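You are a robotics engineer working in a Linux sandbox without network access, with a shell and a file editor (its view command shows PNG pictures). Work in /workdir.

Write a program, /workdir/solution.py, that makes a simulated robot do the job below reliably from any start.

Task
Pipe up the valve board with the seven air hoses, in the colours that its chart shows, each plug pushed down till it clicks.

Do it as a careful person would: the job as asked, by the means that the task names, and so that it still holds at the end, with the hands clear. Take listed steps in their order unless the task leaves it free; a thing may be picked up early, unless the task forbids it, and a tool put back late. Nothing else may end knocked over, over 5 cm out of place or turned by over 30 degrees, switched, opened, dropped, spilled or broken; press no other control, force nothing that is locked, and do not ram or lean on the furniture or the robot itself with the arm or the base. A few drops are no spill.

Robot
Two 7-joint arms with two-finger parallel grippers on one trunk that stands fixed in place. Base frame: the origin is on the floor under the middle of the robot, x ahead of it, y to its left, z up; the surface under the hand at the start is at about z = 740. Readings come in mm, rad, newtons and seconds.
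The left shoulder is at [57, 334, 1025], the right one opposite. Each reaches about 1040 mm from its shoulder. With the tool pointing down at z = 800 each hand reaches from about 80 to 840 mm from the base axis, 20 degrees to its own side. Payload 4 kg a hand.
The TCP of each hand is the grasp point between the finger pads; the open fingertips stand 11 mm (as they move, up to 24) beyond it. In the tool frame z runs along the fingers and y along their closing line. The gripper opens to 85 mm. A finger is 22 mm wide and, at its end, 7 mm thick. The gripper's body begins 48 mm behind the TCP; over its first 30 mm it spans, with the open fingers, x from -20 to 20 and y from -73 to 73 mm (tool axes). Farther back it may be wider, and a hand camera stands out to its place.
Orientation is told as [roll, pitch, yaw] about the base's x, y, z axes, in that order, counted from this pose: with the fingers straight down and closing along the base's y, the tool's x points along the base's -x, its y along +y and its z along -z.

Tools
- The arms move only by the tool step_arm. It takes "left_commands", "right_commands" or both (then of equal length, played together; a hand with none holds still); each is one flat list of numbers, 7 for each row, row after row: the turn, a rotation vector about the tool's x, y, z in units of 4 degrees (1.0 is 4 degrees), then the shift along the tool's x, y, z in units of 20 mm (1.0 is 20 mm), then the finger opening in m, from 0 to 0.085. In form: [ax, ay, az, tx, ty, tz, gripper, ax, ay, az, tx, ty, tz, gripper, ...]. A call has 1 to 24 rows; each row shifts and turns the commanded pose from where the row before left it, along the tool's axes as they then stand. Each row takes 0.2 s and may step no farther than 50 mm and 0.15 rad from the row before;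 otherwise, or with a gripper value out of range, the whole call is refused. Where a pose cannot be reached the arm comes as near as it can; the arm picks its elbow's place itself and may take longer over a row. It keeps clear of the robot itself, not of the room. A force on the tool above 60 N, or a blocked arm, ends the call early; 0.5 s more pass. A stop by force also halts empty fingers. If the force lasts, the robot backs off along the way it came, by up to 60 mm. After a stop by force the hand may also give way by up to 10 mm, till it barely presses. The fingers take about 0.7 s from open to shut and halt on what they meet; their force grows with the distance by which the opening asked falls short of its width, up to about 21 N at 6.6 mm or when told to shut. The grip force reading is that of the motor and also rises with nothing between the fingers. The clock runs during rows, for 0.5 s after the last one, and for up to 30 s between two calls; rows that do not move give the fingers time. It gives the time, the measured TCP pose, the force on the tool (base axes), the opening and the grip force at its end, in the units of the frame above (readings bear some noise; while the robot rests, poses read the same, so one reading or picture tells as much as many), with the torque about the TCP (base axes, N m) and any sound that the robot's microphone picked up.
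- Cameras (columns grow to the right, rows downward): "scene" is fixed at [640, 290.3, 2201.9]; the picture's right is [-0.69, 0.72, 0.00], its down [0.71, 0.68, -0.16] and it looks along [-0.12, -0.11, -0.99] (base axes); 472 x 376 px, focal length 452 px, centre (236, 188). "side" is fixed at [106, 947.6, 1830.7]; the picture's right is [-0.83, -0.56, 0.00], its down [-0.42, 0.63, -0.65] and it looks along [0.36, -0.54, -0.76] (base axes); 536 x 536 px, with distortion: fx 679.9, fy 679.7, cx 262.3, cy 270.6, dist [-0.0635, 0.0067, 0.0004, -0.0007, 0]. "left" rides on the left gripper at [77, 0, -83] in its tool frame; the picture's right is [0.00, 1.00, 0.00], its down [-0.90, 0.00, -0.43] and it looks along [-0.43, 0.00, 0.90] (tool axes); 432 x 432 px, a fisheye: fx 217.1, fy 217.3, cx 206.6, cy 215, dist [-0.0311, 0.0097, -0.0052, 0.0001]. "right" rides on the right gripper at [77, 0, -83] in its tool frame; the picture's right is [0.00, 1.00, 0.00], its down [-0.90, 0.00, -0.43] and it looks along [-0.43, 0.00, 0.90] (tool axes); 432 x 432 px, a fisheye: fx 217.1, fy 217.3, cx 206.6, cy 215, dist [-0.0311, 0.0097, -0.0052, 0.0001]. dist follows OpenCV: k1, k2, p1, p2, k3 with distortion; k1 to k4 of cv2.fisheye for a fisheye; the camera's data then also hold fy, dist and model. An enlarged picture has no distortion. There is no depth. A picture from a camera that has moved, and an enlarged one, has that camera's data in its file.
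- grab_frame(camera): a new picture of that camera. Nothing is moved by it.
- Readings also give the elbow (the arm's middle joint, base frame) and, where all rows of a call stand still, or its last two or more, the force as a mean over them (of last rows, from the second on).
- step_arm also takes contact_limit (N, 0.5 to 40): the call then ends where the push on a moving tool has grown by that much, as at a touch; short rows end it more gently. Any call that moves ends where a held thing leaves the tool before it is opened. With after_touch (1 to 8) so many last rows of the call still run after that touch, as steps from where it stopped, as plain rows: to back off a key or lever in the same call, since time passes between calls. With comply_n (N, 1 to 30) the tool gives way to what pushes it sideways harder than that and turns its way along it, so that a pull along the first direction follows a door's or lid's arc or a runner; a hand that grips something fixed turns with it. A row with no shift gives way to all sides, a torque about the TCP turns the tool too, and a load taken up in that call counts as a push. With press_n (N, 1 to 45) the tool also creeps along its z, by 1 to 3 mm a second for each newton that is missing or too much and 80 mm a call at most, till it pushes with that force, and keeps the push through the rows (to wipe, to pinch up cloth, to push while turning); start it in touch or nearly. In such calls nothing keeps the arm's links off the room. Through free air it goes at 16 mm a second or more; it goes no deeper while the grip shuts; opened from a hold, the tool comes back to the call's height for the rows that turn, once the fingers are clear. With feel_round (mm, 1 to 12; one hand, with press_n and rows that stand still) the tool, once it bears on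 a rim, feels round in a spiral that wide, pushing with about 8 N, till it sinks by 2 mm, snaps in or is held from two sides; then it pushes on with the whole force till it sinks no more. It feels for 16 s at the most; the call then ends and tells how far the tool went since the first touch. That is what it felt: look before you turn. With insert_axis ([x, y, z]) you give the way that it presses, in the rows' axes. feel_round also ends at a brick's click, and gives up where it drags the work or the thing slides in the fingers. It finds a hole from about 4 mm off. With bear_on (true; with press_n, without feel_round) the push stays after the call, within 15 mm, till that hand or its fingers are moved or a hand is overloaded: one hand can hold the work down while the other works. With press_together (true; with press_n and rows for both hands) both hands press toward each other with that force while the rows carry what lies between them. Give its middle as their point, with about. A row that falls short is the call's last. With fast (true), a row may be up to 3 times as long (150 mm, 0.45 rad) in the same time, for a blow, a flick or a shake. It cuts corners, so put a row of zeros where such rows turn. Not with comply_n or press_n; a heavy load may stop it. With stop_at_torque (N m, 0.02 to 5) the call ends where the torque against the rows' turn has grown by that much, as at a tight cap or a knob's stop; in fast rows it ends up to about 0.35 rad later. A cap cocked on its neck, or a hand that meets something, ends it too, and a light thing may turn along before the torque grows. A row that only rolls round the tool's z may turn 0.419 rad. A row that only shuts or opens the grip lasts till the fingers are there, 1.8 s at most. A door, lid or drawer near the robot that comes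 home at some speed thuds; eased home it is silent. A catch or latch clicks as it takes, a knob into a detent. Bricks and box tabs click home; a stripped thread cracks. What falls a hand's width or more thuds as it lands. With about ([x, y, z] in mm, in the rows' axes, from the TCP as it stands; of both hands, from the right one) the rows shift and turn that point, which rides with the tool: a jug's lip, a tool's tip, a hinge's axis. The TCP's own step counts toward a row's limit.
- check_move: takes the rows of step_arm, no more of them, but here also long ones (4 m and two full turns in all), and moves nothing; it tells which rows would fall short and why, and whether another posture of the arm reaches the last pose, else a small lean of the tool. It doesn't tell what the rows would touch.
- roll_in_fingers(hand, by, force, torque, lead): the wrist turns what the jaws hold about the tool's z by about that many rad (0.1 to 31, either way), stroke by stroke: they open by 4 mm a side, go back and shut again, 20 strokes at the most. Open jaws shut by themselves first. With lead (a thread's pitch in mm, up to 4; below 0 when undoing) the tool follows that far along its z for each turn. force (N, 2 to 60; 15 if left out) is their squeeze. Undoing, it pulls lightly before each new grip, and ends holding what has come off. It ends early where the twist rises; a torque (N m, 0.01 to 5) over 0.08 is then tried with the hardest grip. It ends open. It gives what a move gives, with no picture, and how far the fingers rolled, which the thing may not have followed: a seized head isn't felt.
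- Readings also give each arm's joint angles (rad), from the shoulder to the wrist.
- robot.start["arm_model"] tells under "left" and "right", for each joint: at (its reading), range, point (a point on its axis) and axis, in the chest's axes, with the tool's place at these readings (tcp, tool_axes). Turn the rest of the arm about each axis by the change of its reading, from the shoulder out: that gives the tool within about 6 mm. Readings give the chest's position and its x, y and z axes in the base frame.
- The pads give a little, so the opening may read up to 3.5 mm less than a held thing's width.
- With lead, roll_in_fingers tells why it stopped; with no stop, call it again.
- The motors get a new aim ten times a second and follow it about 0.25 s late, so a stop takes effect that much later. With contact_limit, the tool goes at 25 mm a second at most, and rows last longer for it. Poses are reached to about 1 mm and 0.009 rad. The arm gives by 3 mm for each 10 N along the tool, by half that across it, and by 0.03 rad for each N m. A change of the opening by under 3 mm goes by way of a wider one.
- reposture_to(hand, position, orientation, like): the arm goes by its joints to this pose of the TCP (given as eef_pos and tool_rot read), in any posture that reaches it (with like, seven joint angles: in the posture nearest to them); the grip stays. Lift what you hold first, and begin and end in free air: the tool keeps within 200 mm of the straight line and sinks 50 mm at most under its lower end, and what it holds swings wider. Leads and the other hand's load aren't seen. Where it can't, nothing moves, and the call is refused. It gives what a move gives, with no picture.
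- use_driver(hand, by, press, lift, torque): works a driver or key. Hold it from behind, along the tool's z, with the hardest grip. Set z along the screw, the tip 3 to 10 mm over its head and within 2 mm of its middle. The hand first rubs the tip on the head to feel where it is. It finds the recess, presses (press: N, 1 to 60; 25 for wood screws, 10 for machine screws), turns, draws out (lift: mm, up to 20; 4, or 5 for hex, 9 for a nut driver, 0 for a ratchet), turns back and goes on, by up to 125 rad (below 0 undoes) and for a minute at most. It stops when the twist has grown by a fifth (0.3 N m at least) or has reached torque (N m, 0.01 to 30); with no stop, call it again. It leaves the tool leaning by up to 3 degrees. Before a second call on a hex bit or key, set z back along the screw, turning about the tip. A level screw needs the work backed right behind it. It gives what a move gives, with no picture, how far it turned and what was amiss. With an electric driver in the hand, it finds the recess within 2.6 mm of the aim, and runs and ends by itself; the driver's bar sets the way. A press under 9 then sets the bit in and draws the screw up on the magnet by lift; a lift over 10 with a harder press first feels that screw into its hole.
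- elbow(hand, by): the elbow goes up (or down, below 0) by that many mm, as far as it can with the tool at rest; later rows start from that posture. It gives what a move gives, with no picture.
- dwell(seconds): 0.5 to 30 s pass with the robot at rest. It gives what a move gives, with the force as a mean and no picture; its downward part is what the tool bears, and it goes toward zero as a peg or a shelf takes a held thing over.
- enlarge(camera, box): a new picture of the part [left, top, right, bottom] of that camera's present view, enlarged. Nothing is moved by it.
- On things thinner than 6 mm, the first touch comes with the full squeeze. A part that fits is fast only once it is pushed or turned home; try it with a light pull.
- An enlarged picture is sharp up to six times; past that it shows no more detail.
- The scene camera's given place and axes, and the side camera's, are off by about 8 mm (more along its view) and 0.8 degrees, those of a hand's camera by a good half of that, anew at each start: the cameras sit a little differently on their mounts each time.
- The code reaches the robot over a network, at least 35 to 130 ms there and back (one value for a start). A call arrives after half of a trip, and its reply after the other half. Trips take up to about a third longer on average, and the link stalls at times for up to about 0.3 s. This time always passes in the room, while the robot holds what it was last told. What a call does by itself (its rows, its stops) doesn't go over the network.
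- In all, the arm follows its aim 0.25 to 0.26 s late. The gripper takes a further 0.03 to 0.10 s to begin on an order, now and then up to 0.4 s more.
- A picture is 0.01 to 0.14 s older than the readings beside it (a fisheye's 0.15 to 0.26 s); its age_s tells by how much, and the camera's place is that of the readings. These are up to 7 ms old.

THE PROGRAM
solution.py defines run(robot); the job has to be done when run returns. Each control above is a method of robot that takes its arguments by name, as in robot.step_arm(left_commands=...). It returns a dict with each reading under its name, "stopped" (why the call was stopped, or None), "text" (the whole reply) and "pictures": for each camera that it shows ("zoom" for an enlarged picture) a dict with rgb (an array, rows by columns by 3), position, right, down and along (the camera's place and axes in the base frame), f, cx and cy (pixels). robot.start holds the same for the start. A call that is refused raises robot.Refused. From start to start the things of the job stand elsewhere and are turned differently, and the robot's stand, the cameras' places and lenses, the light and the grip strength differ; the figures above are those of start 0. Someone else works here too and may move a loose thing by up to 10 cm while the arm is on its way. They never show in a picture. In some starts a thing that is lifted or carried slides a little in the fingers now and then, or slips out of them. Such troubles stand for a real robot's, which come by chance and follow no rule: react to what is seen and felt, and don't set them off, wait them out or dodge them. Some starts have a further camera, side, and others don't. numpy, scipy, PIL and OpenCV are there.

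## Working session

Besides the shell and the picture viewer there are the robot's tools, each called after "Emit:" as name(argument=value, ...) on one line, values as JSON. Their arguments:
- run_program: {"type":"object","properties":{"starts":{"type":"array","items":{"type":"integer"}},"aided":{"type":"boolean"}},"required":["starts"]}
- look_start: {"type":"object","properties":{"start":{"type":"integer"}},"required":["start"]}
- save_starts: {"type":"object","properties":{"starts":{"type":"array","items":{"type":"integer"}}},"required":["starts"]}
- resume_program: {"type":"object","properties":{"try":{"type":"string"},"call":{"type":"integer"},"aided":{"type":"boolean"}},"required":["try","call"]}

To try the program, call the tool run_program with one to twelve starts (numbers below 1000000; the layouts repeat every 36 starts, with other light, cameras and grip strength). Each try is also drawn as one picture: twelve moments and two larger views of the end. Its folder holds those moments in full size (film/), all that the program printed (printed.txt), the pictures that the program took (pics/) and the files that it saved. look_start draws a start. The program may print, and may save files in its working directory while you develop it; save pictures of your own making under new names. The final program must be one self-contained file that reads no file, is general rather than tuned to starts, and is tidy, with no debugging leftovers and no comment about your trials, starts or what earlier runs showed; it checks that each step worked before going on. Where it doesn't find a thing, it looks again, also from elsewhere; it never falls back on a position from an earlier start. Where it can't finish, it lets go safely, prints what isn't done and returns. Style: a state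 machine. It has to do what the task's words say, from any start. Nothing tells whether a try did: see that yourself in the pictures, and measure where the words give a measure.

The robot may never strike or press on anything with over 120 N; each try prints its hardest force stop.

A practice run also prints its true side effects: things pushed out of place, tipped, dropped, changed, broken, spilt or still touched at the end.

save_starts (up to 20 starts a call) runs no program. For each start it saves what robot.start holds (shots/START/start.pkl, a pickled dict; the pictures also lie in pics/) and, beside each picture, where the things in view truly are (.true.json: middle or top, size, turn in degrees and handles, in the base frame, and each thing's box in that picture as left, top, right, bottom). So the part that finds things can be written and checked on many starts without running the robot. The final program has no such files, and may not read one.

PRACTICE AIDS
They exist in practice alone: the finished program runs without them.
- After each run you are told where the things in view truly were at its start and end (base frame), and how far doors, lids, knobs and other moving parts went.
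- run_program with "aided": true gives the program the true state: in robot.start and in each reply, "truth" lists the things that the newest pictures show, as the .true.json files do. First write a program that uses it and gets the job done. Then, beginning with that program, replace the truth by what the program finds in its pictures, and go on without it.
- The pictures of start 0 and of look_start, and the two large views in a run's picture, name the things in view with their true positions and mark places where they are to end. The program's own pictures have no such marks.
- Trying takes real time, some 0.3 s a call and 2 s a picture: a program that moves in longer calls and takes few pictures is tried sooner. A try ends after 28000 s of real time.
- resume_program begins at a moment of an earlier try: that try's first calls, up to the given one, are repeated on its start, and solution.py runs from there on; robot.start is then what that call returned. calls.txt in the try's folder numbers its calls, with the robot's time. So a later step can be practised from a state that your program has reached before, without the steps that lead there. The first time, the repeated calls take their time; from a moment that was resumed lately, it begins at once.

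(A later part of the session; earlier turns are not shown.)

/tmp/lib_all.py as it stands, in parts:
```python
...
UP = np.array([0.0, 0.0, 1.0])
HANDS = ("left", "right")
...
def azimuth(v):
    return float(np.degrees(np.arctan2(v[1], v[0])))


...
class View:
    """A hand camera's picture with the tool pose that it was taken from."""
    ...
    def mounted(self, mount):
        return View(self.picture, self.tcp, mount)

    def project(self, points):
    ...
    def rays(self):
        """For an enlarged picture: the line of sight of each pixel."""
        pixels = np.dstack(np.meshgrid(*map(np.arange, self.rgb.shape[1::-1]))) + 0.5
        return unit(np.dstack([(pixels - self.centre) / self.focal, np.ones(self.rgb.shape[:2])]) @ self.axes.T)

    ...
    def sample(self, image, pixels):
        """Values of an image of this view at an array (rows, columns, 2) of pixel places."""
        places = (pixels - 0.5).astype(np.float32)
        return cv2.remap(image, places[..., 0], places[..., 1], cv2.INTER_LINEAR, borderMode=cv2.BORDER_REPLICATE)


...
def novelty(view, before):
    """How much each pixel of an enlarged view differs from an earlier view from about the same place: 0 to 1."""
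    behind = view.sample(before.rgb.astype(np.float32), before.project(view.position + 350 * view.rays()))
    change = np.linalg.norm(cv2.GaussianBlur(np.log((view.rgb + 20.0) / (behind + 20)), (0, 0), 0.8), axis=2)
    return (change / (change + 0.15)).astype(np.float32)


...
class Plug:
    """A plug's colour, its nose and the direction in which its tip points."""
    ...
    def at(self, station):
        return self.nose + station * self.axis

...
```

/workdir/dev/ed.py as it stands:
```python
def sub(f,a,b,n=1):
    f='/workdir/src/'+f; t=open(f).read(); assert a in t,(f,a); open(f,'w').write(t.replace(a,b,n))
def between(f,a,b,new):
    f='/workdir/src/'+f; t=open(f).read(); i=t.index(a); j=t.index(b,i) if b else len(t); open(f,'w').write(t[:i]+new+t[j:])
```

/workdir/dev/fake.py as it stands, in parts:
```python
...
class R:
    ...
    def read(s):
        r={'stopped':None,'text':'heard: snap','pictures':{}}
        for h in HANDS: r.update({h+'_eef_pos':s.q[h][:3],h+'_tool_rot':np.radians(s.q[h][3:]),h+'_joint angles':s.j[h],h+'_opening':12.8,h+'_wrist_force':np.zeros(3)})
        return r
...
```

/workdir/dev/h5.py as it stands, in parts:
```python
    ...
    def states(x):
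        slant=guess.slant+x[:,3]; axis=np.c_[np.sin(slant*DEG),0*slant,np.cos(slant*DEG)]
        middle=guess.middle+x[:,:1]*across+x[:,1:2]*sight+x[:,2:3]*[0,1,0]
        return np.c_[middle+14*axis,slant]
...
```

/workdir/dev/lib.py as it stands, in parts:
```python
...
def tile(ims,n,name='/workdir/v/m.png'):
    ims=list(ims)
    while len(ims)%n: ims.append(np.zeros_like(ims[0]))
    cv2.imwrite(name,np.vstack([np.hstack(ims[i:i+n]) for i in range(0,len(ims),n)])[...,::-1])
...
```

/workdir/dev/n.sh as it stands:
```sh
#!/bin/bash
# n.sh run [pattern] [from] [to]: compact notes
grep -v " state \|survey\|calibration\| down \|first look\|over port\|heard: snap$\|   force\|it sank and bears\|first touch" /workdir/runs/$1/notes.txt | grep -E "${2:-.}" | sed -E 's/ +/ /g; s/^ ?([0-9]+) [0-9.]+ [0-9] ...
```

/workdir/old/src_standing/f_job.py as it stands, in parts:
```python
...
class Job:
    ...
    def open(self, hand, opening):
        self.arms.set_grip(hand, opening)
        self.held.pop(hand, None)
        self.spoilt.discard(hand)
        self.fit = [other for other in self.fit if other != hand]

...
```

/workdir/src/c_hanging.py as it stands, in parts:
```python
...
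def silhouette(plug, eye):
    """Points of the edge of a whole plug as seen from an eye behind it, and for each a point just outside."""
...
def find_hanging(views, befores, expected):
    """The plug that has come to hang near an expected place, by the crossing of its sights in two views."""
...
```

```bash
cd /workdir; for s in 2 0 25; do echo == $s; W=150 dev/n.sh 031_start$s "taker|in hand|TROUBLE|refused|STOP|pushed" | grep -v "expected\|out of reach" | head -42; done; grep motion runs/031_start2/notes.txt | awk '{printf "%s:%s ",$1,$5}'
```

```text
== 2
75 taker sees WRONG <blue [488.4 32.6 947. ] az-67 dip84 s0.35> | T-e [ 2. 0.4 -1.4] tilt 4/6
75 taker sees <blue [490. 34. 945.5] az-180 dip90 s0.99> | T-e [0. 0. 0.] tilt 4/0
80 in hand right taken <blue [ 2.1 0.3 36.1] az0 dip-61 sl29 s0.80> | T-e [-0.5 -0.8 0.2] tilt 1/1
80 TROUBLE the plug does not sit well in the fingers
123 taker sees WRONG <blue [487.2 36.6 944.2] az-30 dip85 s0.38> | T-e [ 0.7 -0.2 0.3] tilt 4/5
123 taker sees <blue [487. 37. 944.5] az-180 dip90 s0.99> | T-e [0. 0. 0.] tilt 4/0
129 in hand right taken <blue [ 7.3 0.2 33.7] az0 dip-60 sl30 s0.72> | T-e [-1.6 -0.1 1.2] tilt 1/1
158 taker sees WRONG <blue [473. 21.1 943.6] az-160 dip87 s0.31> | T-e [-0.4 0.7 -0.1] tilt 4/3
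158 taker sees <blue [473. 22. 943.5] az-180 dip90 s0.99> | T-e [0. 0. 0.] tilt 4/0
163 in hand left taken <blue [ 7.2 0.1 33.3] az0 dip-62 sl28 s0.71> | T-e [0.3 0.1 0.2] tilt 3/2
167 in hand left <blue [ 7.3 0.1 33.1] az0 dip-63 sl27 s0.70> | T-e [ 0.1 -0.5 0.1] tilt 1/1
171 pushed 2A 0 [-0.2 0.1 -0.3] heard: snap [-2.2 0.6 12.6]
180 in hand right <blue [ 7. 0.2 33.7] az0 dip-61 sl29 s0.68> | T-e [-0.5 -0.8 2. ] tilt 1/1
184 pushed RAM OUT 0 [-1. -0. -0.3] heard: snap [ 0.4 1.1 12. ]
243 taker sees WRONG <white [468.1 -23.4 952.3] az9 dip85 s0.39> | T-e [ 12.8 -10.4 -11.8] tilt 3/5
243 taker sees <white [480. -34. 940.5] az-180 dip90 s0.99> | T-e [0. 0. 0.] tilt 3/0
248 in hand left taken <white [ 8. 0.2 32.2] az0 dip-60 sl30 s0.67> | T-e [ 0.1 -0.5 0.6] tilt 1/0
277 taker sees WRONG <white [464.6 -47. 953.2] az166 dip84 s0.36> | T-e [ 1.2 1.3 -9.6] tilt 3/6
277 taker sees <white [467. -46. 943.5] az-180 dip90 s0.99> | T-e [0. 0. 0.] tilt 3/0
281 in hand right taken <white [ 8.8 0.2 32.7] az0 dip-58 sl32 s0.73> | T-e [-0.1 0.2 0.4] tilt 1/2
285 in hand right <white [ 8.7 0.3 32.8] az0 dip-59 sl31 s0.70> | T-e [ 0.6 -0.1 -0.5] tilt 1/1
290 pushed 2B 0 [-0.2 -0.3 -0.5] heard: snap [-1.7 -1.5 15. ]
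299 in hand left <white [ 8.1 -0.1 32.2] az0 dip-59 sl31 s0.68> | T-e [-0.1 0.7 0.5] tilt 1/1
303 pushed RAM BACK 0 [-1.2 0.1 -1. ] heard: snap [ 1.1 -0.3 -0.2]
364 taker sees <white [484. 35.3 938.8] az-109 dip84 s0.44>
364 TROUBLE no plug is seen to hang at the station
405 taker sees <white [478.2 29.9 942.4] az-71 dip86 s0.31>
405 TROUBLE no plug is seen to hang at the station
446 taker sees <white [470.9 27.7 970.3] az-154 dip74 s0.28>
446 TROUBLE no plug is seen to hang at the station
459 taker sees <white [479.3 34.6 985.1] az166 dip87 s0.36>
459 TROUBLE no plug is seen to hang at the station
460 refused left [ 499.1 373.9 1280. 0. 0. 90. ] it found no way there; nothing moved
== 0
75 taker sees <blue [479.1 32.4 943.7] az-68 dip87 s0.51> | T-e [ 0.2 0. -0.2] tilt 3/3
81 in hand right taken <blue [ 8.6 -0. 32.1] az0 dip-59 sl31 s0.73> | T-e [0.2 0.3 1.1] tilt 3/3
102 taker sees <blue [470.6 49.4 946.5] az2 dip87 s0.51> | T-e [ 0.1 -1.3 -0. ] tilt 3/3
106 in hand left taken <blue [ 7.7 0.2 33. ] az0 dip-60 sl30 s0.74> | T-e [-1.2 0.1 0.8] tilt 3/3
110 in hand left <blue [ 7.7 0.2 32.9] az0 dip-60 sl30 s0.71> | T-e [-1.2 -0.2 0.7] tilt 1/0
115 pushed 2A 0 [-0.3 0.2 -0. ] heard: snap [-3. 3.8 18.7]
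124 in hand right <blue [ 8.9 0. 31.6] az0 dip-58 sl32 s0.69> | T-e [-0.9 -0.4 1.4] tilt 1/1
129 pushed RAM OUT 0 [-3.2 0.4 0.2] heard: snap [ 1.7 -4.1 18.1]
188 taker sees WRONG <white [485.8 -21.5 955.1] az165 dip74 s0.37> | T-e [-13.9 -7.7 -13.2] tilt 4/16
188 taker sees <white [475. -30. 941.5] az-180 dip90 s0.99> | T-e [0. 0. 0.] tilt 4/0
191 TROUBLE the left hand has no plug in its fingers
218 taker sees WRONG <white [490. -30.2 976. ] az135 dip78 s0.28> | T-e [ -2.6 -1.2 -35.3] tilt 5/12
218 taker sees <white [489. -33. 940.5] az-180 dip90 s0.99> | T-e [0. 0. 0.] tilt 5/0
224 in hand left taken <white [ 0.9 0.1 36.1] az0 dip-65 sl25 s0.73> | T-e [-1.6 -0.3 0.9] tilt 4/4
224 TROUBLE the plug does not sit well in the fingers
267 taker sees WRONG <white [491.2 -32. 940.2] az26 dip86 s0.33> | T-e [-1.5 -0.7 1.3] tilt 5/4
267 taker sees <white [489. -33. 941.5] az-180 dip90 s0.99> | T-e [0. 0. 0.] tilt 5/0
272 in hand left taken <white [ 7.1 0.2 33.4] az0 dip-63 sl27 s0.66> | T-e [-1.7 0.4 2.3] tilt 3/3
317 taker sees WRONG <white [481.2 -54.8 952.9] az-119 dip87 s0.32> | T-e [ -4.5 25.3 -14.4] tilt 4/3
317 taker sees <white [477. -29. 938.5] az-180 dip90 s0.99> | T-e [0. 0. 0.] tilt 4/0
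323 in hand right taken <white [ 8.8 -0. 32.4] az0 dip-58 sl32 s0.64> | T-e [-0.1 0.2 -0.3] tilt 3/2
327 in hand right <white [ 7.4 0. 32.6] az0 dip-61 sl29 s0.60> | T-e [ 0.8 -0. 0. ] tilt 5/4
332 pushed 2B 0 [-1. -1.3 3.1] [-0.8 -0.5 14.5]
334 pushed 2B 7 [-0.7 -0.8 -0.4] heard: snap [-1.2 -0.1 14. ]
343 in hand left <white [ 6.9 0.3 33.4] az0 dip-64 sl26 s0.70> | T-e [-0.8 0.4 2.1] tilt 1/1
348 pushed RAM BACK 0 [-3.6 -1.5 -6.8] heard: snap [ 2.9 -3.8 22.8]
401 taker sees <white [482.4 25.3 940.6] az-58 dip87 s0.37>
401 TROUBLE no plug is seen to hang at the station
422 taker sees <white [482.5 21.7 939.6] az-71 dip86 s0.45>
422 TROUBLE no plug is seen to hang at the station
463 taker sees <white [487.8 22.6 940.7] az-38 dip86 s0.37>
463 TROUBLE no plug is seen to hang at the station
480 taker sees <white [480.3 24.5 941.6] az-94 dip87 s0.36>
480 TROUBLE no plug is seen to hang at the station
481 refused left [ 491.4 407.6 1280. 0. 0. 90. ] it found no way there; nothing moved
== 25
55 taker sees WRONG <blue [490.8 33. 945.3] az-60 dip86 s0.42> | T-e [1.7 1.2 0.2] tilt 3/4
55 taker sees <blue [492. 35. 945.5] az-180 dip90 s0.99> | T-e [0. 0. 0.] tilt 3/0
59 in hand right taken <blue [ 7.5 0.2 32.8] az0 dip-60 sl30 s0.72> | T-e [-1. -0. 2.1] tilt 2/0
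84 taker sees WRONG <blue [479.1 19.2 942.3] az-102 dip86 s0.44> | T-e [ 0.7 -1. -0.8] tilt 4/4
84 taker sees <blue [480. 19. 941.5] az-180 dip90 s0.99> | T-e [0. 0. 0.] tilt 4/0
90 in hand left taken <blue [ 8.6 0.1 34.3] az0 dip-59 sl31 s0.71> | T-e [-0.1 -0.3 -0.2] tilt 4/1
94 in hand left <blue [ 8.6 0.2 34.3] az0 dip-58 sl32 s0.68> | T-e [ 0.2 -0.3 -0.2] tilt 6/0
98 pushed 2A 0 [ 0.1 0.3 -0.6] heard: snap [-1.6 1.4 17.2]
107 in hand right <blue [ 7.1 0.2 32.8] az0 dip-61 sl29 s0.65> | T-e [-1. 0.1 2.3] tilt 1/1
112 pushed RAM OUT 0 [-1.2 0.5 0.3] heard: snap [-0.4 0.3 0. ]
166 taker sees <white [430.1 7.4 977.5] az153 dip86 s0.23>
166 TROUBLE no plug is seen to hang at the station
207 taker sees <white [499. -37.4 935.3] az30 dip85 s0.33>
207 TROUBLE no plug is seen to hang at the station
232 taker sees <white [450.4 7.4 976.4] az176 dip70 s0.32>
232 TROUBLE no plug is seen to hang at the station
265 taker sees <white [490.5 -30.2 940.9] az49 dip86 s0.54>
271 in hand left taken <white [ 7. -0.1 32.9] az0 dip-61 sl29 s0.66>
304 taker sees <white [475.6 -21.6 940.5] az87 dip86 s0.40>
304 TROUBLE no plug is seen to hang at the station
332 taker sees <white [472.4 -28.2 940.7] az81 dip87 s0.33>
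332 TROUBLE no plug is seen to hang at the station
356 taker sees <white [459.8 -21.3 940.7] az167 dip89 s0.27>
356 TROUBLE no plug is seen to hang at the station
372 taker sees <white [473.5 -22.8 939.9] az64 dip86 s0.41>
372 TROUBLE no plug is seen to hang at the station
374 refused left [ 495.5 256.3 1280. 0. 0. 90. ] it found no way there; nothing moved
376 refused left [ 495.5 256.3 1280. 0. 0. 90. ] it found no way there; nothing moved
378 refused left [ 495.5 256.3 1280. 0. 0. 90. ] it found no way there; nothing moved
380 refused left [ 495.5 256.3 1280. 0. 0. 90. ] it found no way there; nothing moved
45:7663 49:1192 53:123 57:81 61:524 65:177087 69:5595 73:39 93:38 97:184930 101:182764 105:104 109:22190 113:1570 117:2249 121:184178 144:56 148:1073 152:145864 156:7 213:22249 217:6031 221:4787 225:4925 229:6082 233:5047 237:4272 241:67703 263:186535 267:176271 271:70 275:17 334:4381 338:5321 342:51423 346:4841 350:5237 354:5982 358:632 362:68 375:45 379:57 383:42 387:78 391:46 395:183 399:1281 403:668 416:186190 420:182316 424:770 428:462 432:125 436:185935 440:45 444:91 457:24 
```

```bash
cd /workdir; cat > dev/takes.py <<'E'
# collects the views of every take in some runs
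from lib import *
import re
def takes(run):
    log=pickle.load(open('/workdir/runs/%s/log.pkl'%run,'rb')); N=open('/workdir/runs/%s/notes.txt'%run).read().splitlines(); out=[]; mount={}
    V={}; last=log[0][2]; truth=None; TT={}
    for n,(name,k,r) in enumerate(log):
        if 'left_eef_pos' in r: last=r
        truth=r.get('truth',truth)
        if name in('grab_frame','enlarge') and k['camera'] in HANDS:
            v=View(list(r['pictures'].values())[0],last[k['camera']+'_eef_pos']); v.hand=k['camera']; v.n=n; v.truth=truth; V[n]=v
    S=pickle.load(open('/workdir/runs/%s/states.pkl'%run,'rb'))
    for (n0,name,blob),(n1,nxt,blob1) in zip(S,S[1:]):
        if name!='take': continue
        d=pickle.loads(blob)['d']; mount=d['arms']['d']['mount']; vs=[]
        for n in range(n0,n1+1):
            if n in V and n>n0:
                v=V[n].mounted(mount[V[n].hand]); v.n=n; v.hand=V[n].hand; v.truth=V[n].truth; vs.append(v)
        e=[l for l in N if ' expected <' in l and 'in hand' not in l and n0<=int(l.split()[0])<=n1]
        if not e: continue
        m=re.search(r'<(\w+) \[(.*?)\]',e[0]); exp=Plug(m.group(1),np.array(m.group(2).split(),float),-UP)
        T=[t for t in vs[-1].truth or () if t['name']==exp.colour+' hose plug' and 880<t['centre'][2]<1050]
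        out.append(dict(run=run,n=n1,views=vs,expected=exp,truth=T[0] if T else None))
    return out
E
cat > /tmp/t.py <<'E'
from takes import *
K=takes('031_start2'); ims=[]
print([(k['n'],k['expected'].colour,len(k['views'])) for k in K])
for k in (K[0],K[3],K[4]):
    v=k['views']; print([ (x.n,round(float(x.rgb.mean()),1)) for x in v])
    for a,b in ((v[-1],v[0]),(v[-2],v[1])):
        ims+=[a.rgb,np.dstack([(255*novelty(a,b)).astype(np.uint8)]*3)]
tile([cv2.resize(i,(360,360),interpolation=cv2.INTER_AREA) for i in ims],4)
E
cd dev; python3 /tmp/t.py 2>&1 || PYTHONPATH=$PYTHONPATH:. python3 /tmp/t.py
```

```text
Traceback (most recent call last):
  File "/tmp/t.py", line 1, in <module>
    from takes import *
ModuleNotFoundError: No module named 'takes'
[(75, 'blue', 27), (123, 'blue', 27), (158, 'blue', 15), (243, 'white', 27), (277, 'white', 15), (364, 'white', 27), (405, 'white', 27), (446, 'white', 27), (459, 'white', 6)]
[(38, 127.8), (40, 117.4), (43, 125.7), (44, 119.3), (45, 115.1), (47, 122.4), (48, 120.5), (49, 122.7), (51, 121.2), (52, 128.2), (53, 125.0), (55, 117.7), (56, 124.0), (57, 118.5), (59, 122.8), (60, 116.2), (61, 114.4), (63, 125.8), (64, 112.2), (65, 116.8), (67, 129.7), (68, 129.5), (69, 118.7), (71, 122.9), (72, 122.6), (73, 120.1), (75, 107.3)]
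[(206, 118.3), (208, 137.8), (211, 130.4), (212, 144.0), (213, 137.8), (215, 144.9), (216, 138.2), (217, 136.8), (219, 139.3), (220, 136.5), (221, 141.2), (223, 143.6), (224, 140.8), (225, 143.4), (227, 130.4), (228, 130.8), (229, 139.7), (231, 137.2), (232, 145.9), (233, 140.5), (235, 138.5), (236, 132.6), (237, 136.4), (239, 131.2), (240, 134.6), (241, 144.9), (243, 128.5)]
[(256, 109.9), (258, 129.7), (261, 135.5), (262, 122.7), (263, 114.8), (265, 112.0), (266, 116.5), (267, 125.9), (269, 122.9), (270, 127.7), (271, 126.7), (273, 127.3), (274, 128.4), (275, 127.4), (277, 109.9)]
```

View /workdir/v/m.png

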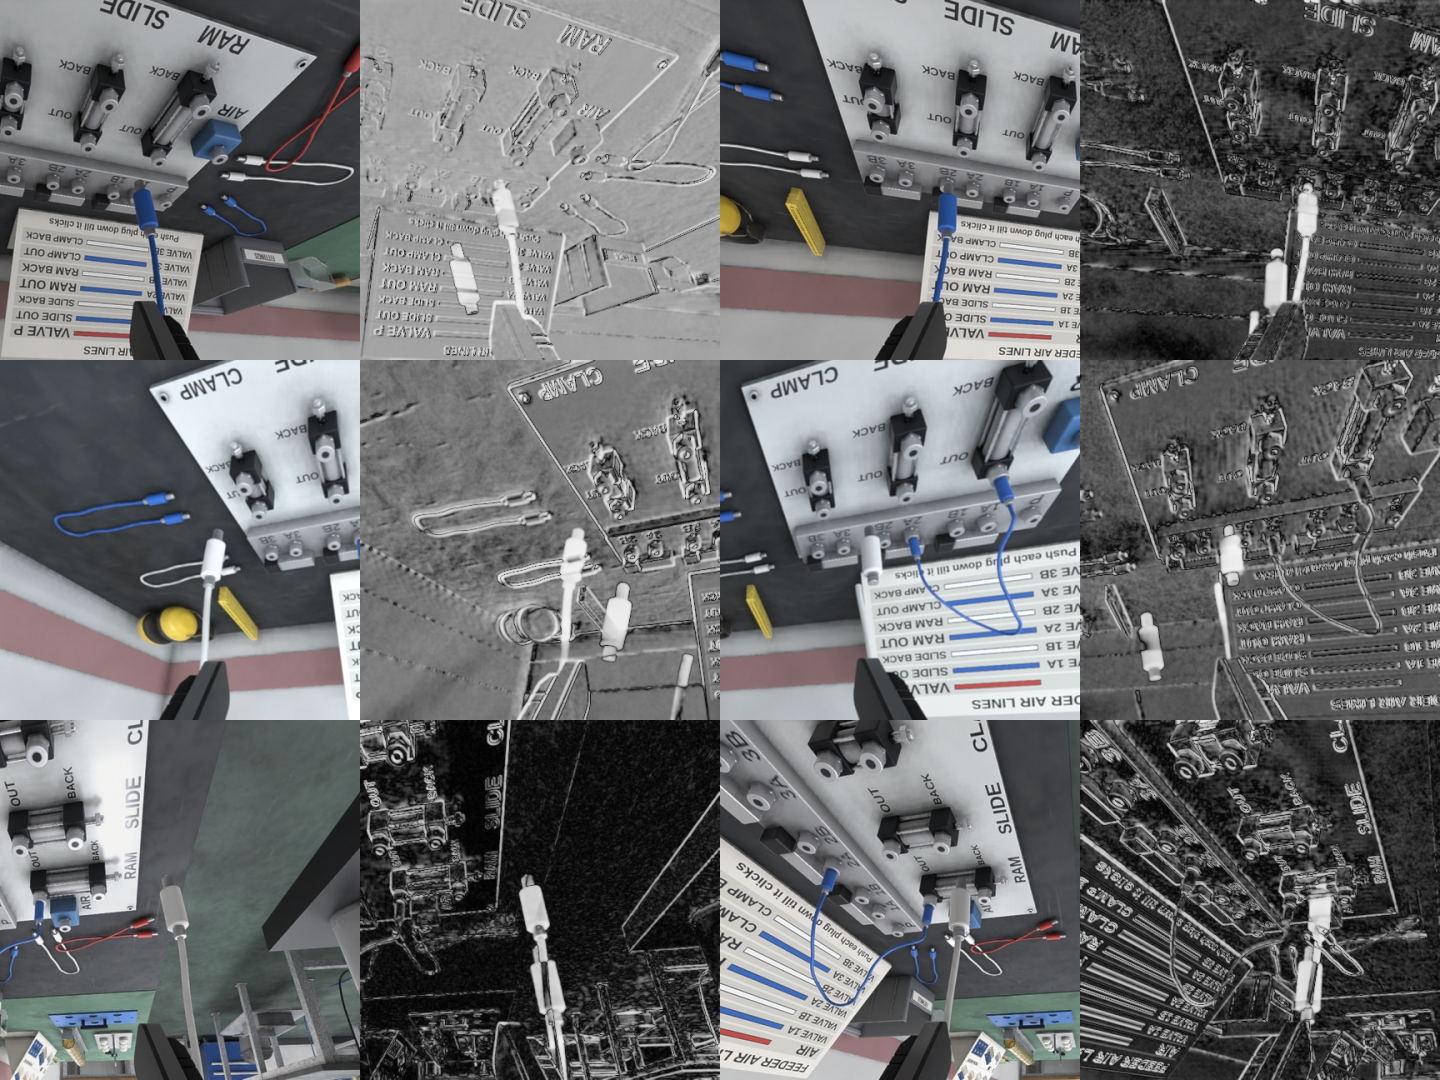

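```bash
cd /workdir; export PYTHONPATH=$PYTHONPATH:/workdir/dev; cat > /tmp/t.py <<'E'
from takes import *
K=takes('031_start2')
for k in (K[0],K[3],K[4]):
    v=k['views']
    for a,b in ((v[-1],v[0]),(v[-2],v[1]),(v[-2],v[-3])):
        B=a.sample(b.rgb.astype(np.float32),b.project(a.position+350*a.rays())); A=a.rgb.astype(np.float32)
        W=np.eye(3,dtype=np.float32); cc,W=cv2.findTransformECC(A.mean(2),B.mean(2),W,cv2.MOTION_HOMOGRAPHY,(3,30,1e-5),None,3)
        c=cv2.perspectiveTransform(np.array([[[216,216],[50,50],[380,380]]],np.float32),W)[0]-[[216,216],[50,50],[380,380]]
        B=cv2.warpPerspective(B,W,(432,432),flags=cv2.INTER_LINEAR|cv2.WARP_INVERSE_MAP)
        out=[]
        for lo,hi in((30,60),(60,110),(110,170),(170,240)):
            m=(B.mean(2)>lo)&(B.mean(2)<hi); out.append(np.median(A[m]/np.maximum(B[m],1),axis=0).round(2))
        print(a.n,b.n,a.picture.get('age_s'),round(cc,3),c.ravel().round(1),*out, (a.position-b.position).round(1))
E
python3 /tmp/t.py
```

```text
75 38 0.255 0.972 [ 0.9  0.3  0.3 -0.2  1.7  0.9] [0.81 0.81 0.81] [0.82 0.82 0.82] [0.83 0.83 0.83] [0.84 0.84 0.84] [ 0.5 -1.8 -0.9]
73 40 0.25 0.985 [0.4 0.  0.7 0.1 0.4 0.1] [1.03 1.03 1.03] [1.02 1.02 1.02] [1.02 1.02 1.02] [1.03 1.03 1.03] [ 0.2 -0.2  0.3]
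73 72 0.25 1.0 [-0.  -0.  -0.  -0.1  0.  -0. ] [0.98 0.98 0.98] [0.98 0.98 0.98] [0.98 0.98 0.98] [0.98 0.98 0.98] [0. 0. 0.]
243 206 0.248 0.952 [-1.7 -1.  -2.9 -1.7 -1.1 -0.9] [1.1 1.1 1.1] [1.1 1.1 1.1] [1.09 1.09 1.09] [1.09 1.09 1.09] [ 1.8 -0.2  0.6]
241 208 0.24 0.977 [-0.6  0.4 -0.5  0.2 -1.1  0.2] [1.06 1.06 1.06] [1.05 1.05 1.05] [1.05 1.05 1.05] [1.05 1.05 1.05] [ 0.1  0.5 -0. ]
241 240 0.24 0.983 [ 0.1  0.   0.  -0.1  0.  -0. ] [1.09 1.09 1.09] [1.08 1.08 1.08] [1.07 1.07 1.07] [1.07 1.07 1.07] [0. 0. 0.]
277 256 0.233 0.984 [ 0.3 -0.   0.5 -0.9 -0.1  0.7] [1.   0.99 1.  ] [1. 1. 1.] [1. 1. 1.] [1. 1. 1.] [-0.4 -0.1 -0.5]
275 258 0.255 0.987 [ 0.4 -0.6  0.5 -0.6  0.5 -0.3] [0.98 0.98 0.98] [0.98 0.98 0.98] [0.99 0.99 0.99] [0.98 0.98 0.98] [ 0.3 -0.1  0.1]
275 274 0.255 1.0 [ 0.1 -0.   0.1 -0.   0.  -0. ] [0.98 0.98 0.98] [0.99 0.99 0.99] [0.99 0.99 0.99] [0.99 0.99 0.99] [ 0.  0. -0.]
```

```bash
cd /workdir; cat > /tmp/t.py <<'E'
from lib import *
for run,a,b,col in (('031_start2',40,81,'blue'),('031_start0',195,225,'white'),('031_start0',160,192,'white'),('031_start2',140,164,'blue')):
    log=pickle.load(open('runs/%s/log.pkl'%run,'rb')); out=[]
    for n in range(a,b):
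        name,k,r=log[n]
        T=[t for t in r.get('truth') or () if t['name']==col+' hose plug' and 880<t['centre'][2]<1050]
        if T: out.append('%d%s(%.1f):%d,%d'%(n,name[0],r.get('clock',0)-log[a][2].get('clock',0),*T[0]['centre'][:2]))
    print(run,' '.join(out))
E
python3 /tmp/t.py
```

```text
Traceback (most recent call last):
  File "/tmp/t.py", line 1, in <module>
    from lib import *
ModuleNotFoundError: No module named 'lib'
```

```bash
cd /workdir; cat > /tmp/t.py <<'E'
from takes import *
for run in ('031_start2','031_start0','031_start25'):
    for k in takes(run):
        v=k['views']; out=[]
        last=None
        for a,b in zip(v[2:-1:3],v[4:-1:3]):
            A,B=(cv2.GaussianBlur(np.log(x.rgb+20.),(0,0),1.0) for x in (a,b)); D=A-B; D-=np.median(D)
            out.append(int((np.linalg.norm(D,axis=2)>0.2).sum()))
        print(run,k['n'],k['expected'].colour,v[0].hand,out)
E
./py /tmp/t.py; grep -n " state \(hang\|take\)" runs/031_start0/notes.txt | head -12
```

```text
031_start2 75 blue right [4846, 954, 13, 23, 5, 0, 5, 14]
031_start2 123 blue right [5, 23, 8, 0, 30, 16, 4, 5]
031_start2 158 blue left [0, 0, 0, 1]
031_start2 243 white left [5332, 4450, 2939, 4682, 4433, 4026, 3222, 3984]
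031_start2 277 white right [1, 0, 9, 0]
031_start2 364 white right [2796, 4759, 4296, 4369, 3795, 4187, 333, 18]
031_start2 405 white right [1, 3, 4, 3, 14, 2, 0, 11]
031_start2 446 white right [13, 11, 16, 17, 8, 22, 13, 15]
031_start2 459 white right [0]
031_start0 75 blue right [2695, 2631, 1830, 186, 9, 33, 2, 12]
031_start0 102 blue left [0, 0]
031_start0 188 white left [1806, 1604, 3038, 3014, 2953, 3788, 1582, 1663]
031_start0 218 white left [9, 24, 20, 0]
031_start0 267 white left [14, 2, 38, 0, 7, 9, 22, 8]
031_start0 317 white right [1, 3, 2, 1, 1, 6, 2, 5]
031_start0 401 white right [4474, 2241, 379, 5, 22, 8]
031_start0 422 white right [18, 13, 1]
031_start0 463 white right [1, 0, 8, 10, 2, 9, 14, 1]
031_start0 480 white right [7, 7]
031_start25 55 blue right [3386, 2524, 5, 0]
031_start25 84 blue left [1, 2, 0]
031_start25 166 white left [2328, 2261, 90, 7, 0, 0, 4]
031_start25 207 white left [1, 4, 0, 1, 10, 7, 0, 0]
031_start25 232 white left [8, 2, 2, 0]
031_start25 265 white left [0, 1, 1, 0, 0, 1]
031_start25 304 white right [0, 6, 0, 3, 4]
031_start25 332 white right [0, 0, 0, 0, 0]
031_start25 356 white right [2927, 4012, 0, 0]
031_start25 372 white right [0, 0]
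16: 33  68.8   43 state hang
17: 35  74.8   49 state take
33: 86 125.9  114 state take
79:146 236.1  223 state hang
80:148 241.6  230 state take
96:193 281.4  286 state hang
97:194 283.4  288 state take
111:226 311.8  318 state hang
112:227 314.4  321 state take
129:277 362.0  378 state take
184:366 491.7  508 state hang
185:369 498.6  516 state take
```

```bash
cd /workdir; cat > /tmp/e.py <<'E'
from ed import *
between('c_hanging.py','def novelty','def hanging_sights','''def novelty(view, before):
    """How much each pixel of an enlarged view differs from an earlier view from about the same place: 0 to 1."""
    now = view.rgb.astype(np.float32)
    behind = view.sample(before.rgb.astype(np.float32), before.project(view.position + 350 * view.rays()))
    behind *= np.median((now + 1) / (behind + 1))
    try:
        warp = cv2.findTransformECC(now.mean(axis=2), behind.mean(axis=2), np.eye(2, 3, dtype=np.float32), cv2.MOTION_AFFINE,
                                    (cv2.TERM_CRITERIA_COUNT, 8, 0), None, 3)[1]
        behind = cv2.warpAffine(behind, warp, now.shape[1::-1], flags=cv2.INTER_LINEAR | cv2.WARP_INVERSE_MAP,
                                borderMode=cv2.BORDER_REPLICATE)
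    except cv2.error:
        pass
    now, behind = (cv2.GaussianBlur(np.log(image + 20), (0, 0), 0.7) for image in (now, behind))
    slack = 0.25 * cv2.morphologyEx(behind, cv2.MORPH_GRADIENT, np.ones((3, 3), np.uint8))
    change = np.linalg.norm(np.maximum(np.abs(now - behind) - slack, 0), axis=2)
    return change / (change + 0.15)


''')
E
./py /tmp/e.py; cat > dev/h8.py <<'E'
from takes import *
import sys
runs=sys.argv[2:]; ims=[]
for run in runs:
    for k in takes(run):
        v=k['views']; t=time.time(); p=find_hanging([v[-1],v[-2]],v[:2],k['expected']); T=k['truth']
        if sys.argv[1]!='q' or p.score<0.55: print(run[4:],k['n'],p.colour,v[0].hand[0],(p.nose-k['expected'].nose).round(0),'dip %.0f az %.0f s %.2f'%(p.dip,azimuth(p.axis),p.score),(T['centre']-p.at(-11.5)).round(1) if T else '',T['tilt'] if T else '','%.1fs'%(time.time()-t))
        if p.colour=='white' or p.score<0.55:
            for a,b in ((v[-1],v[0]),(v[-2],v[1])):
                u=a.project(p.at(-11.5)); M=np.array([[2.,0,60-2*u[0]],[0,2,120-2*u[1]]]); row=[]
                for im in (a.rgb,np.dstack([(255*novelty(a,b)).astype(np.uint8)]*3)):
                    im=cv2.warpAffine(im,M,(120,240),flags=cv2.INTER_CUBIC); row.append(im)
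                for x in a.project(silhouette(p,a.position)[0]): cv2.circle(row[1],tuple(int(round(c)) for c in M@np.r_[x-.5,1]),1,(255,0,0),-1)
                cv2.putText(row[0],'%d %.2f'%(k['n'],p.score),(2,14),0,.45,(255,255,0),1); ims+=row
tile(ims[:48],12)
E
./py dev/h8.py a 031_start2 031_start0 031_start25
```

```text
start2 75 blue r [3. 3. 2.] dip 85 az -66 s 0.38 [ 2.1  0.3 -1.4] 4 0.6s
start2 123 blue r [ 1.  6. -0.] dip 86 az -45 s 0.40 [ 1.2  0.2 -0.4] 4 0.6s
start2 158 blue l [-12.  -8.  -1.] dip 88 az -169 s 0.31 [-0.3 -0.2 -0.7] 4 0.6s
start2 243 white l [-18.   7.   8.] dip 87 az 38 s 0.46 [ 13.1 -10.5 -12.3] 3 0.6s
start2 277 white r [-17. -17.  -6.] dip 86 az 11 s 0.34 [0.2 1.4 4.3] 3 0.6s
start2 364 white r [-1.  5. -6.] dip 84 az -112 s 0.44   0.6s
start2 405 white r [-7. -0. -2.] dip 86 az -57 s 0.44   0.6s
start2 446 white r [-7. -2. -2.] dip 85 az -45 s 0.42   0.6s
start2 459 white r [-5.  2. -3.] dip 86 az -85 s 0.44   0.6s
start0 75 blue r [-6.  2. -1.] dip 87 az -86 s 0.54 [ 0.3  0.1 -0.4] 3 0.6s
start0 102 blue l [-14.  20.   2.] dip 86 az 56 s 0.33 [-0.2 -0.9 -0.1] 3 0.6s
start0 188 white l [ 4. 10. -2.] dip 83 az 87 s 0.31 [-13.9  -8.9  -1.7] 4 0.6s
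start0 218 white l [ 4. -3. 41.] dip 78 az 180 s 0.30 [ -2.2  -0.2 -45. ] 5 0.6s
start0 267 white l [ 3. -3.  5.] dip 88 az 105 s 0.30 [ 0.6  0.4 -8.5] 5 0.6s
start0 317 white r [-8.  3. -7.] dip 88 az 113 s 0.37 [ 0.2 -2.1  0.7] 4 0.6s
start0 401 white r [-2. -4. -5.] dip 87 az -58 s 0.33   0.6s
start0 422 white r [-3. -8. -5.] dip 86 az -66 s 0.41   0.6s
start0 463 white r [ 3. -7. -5.] dip 86 az -31 s 0.35   0.6s
start0 480 white r [-4. -5. -4.] dip 87 az -64 s 0.31   0.6s
start25 55 blue r [6. 3. 0.] dip 86 az -63 s 0.46 [1.7 1.2 0.2] 3 0.6s
start25 84 blue l [ -6. -11.  -3.] dip 86 az -105 s 0.54 [ 0.8 -1.  -0.8] 4 0.6s
start25 166 white l [ 5. -1. -3.] dip 85 az 45 s 0.46   0.6s
start25 207 white l [ 4. -1. -1.] dip 86 az 25 s 0.48   0.6s
start25 232 white l [ 4. -4. -4.] dip 86 az 21 s 0.59   0.6s
start25 265 white l [ 6. -0. -4.] dip 86 az 44 s 0.48   0.6s
start25 304 white r [-9.  8. -4.] dip 87 az 55 s 0.33   0.6s
start25 332 white r [-13.   2.  -4.] dip 87 az 83 s 0.33   0.6s
start25 356 white r [-25.   9.  -5.] dip 89 az 103 s 0.36   0.6s
start25 372 white r [-11.   7.  -5.] dip 86 az 57 s 0.31   0.6s
```

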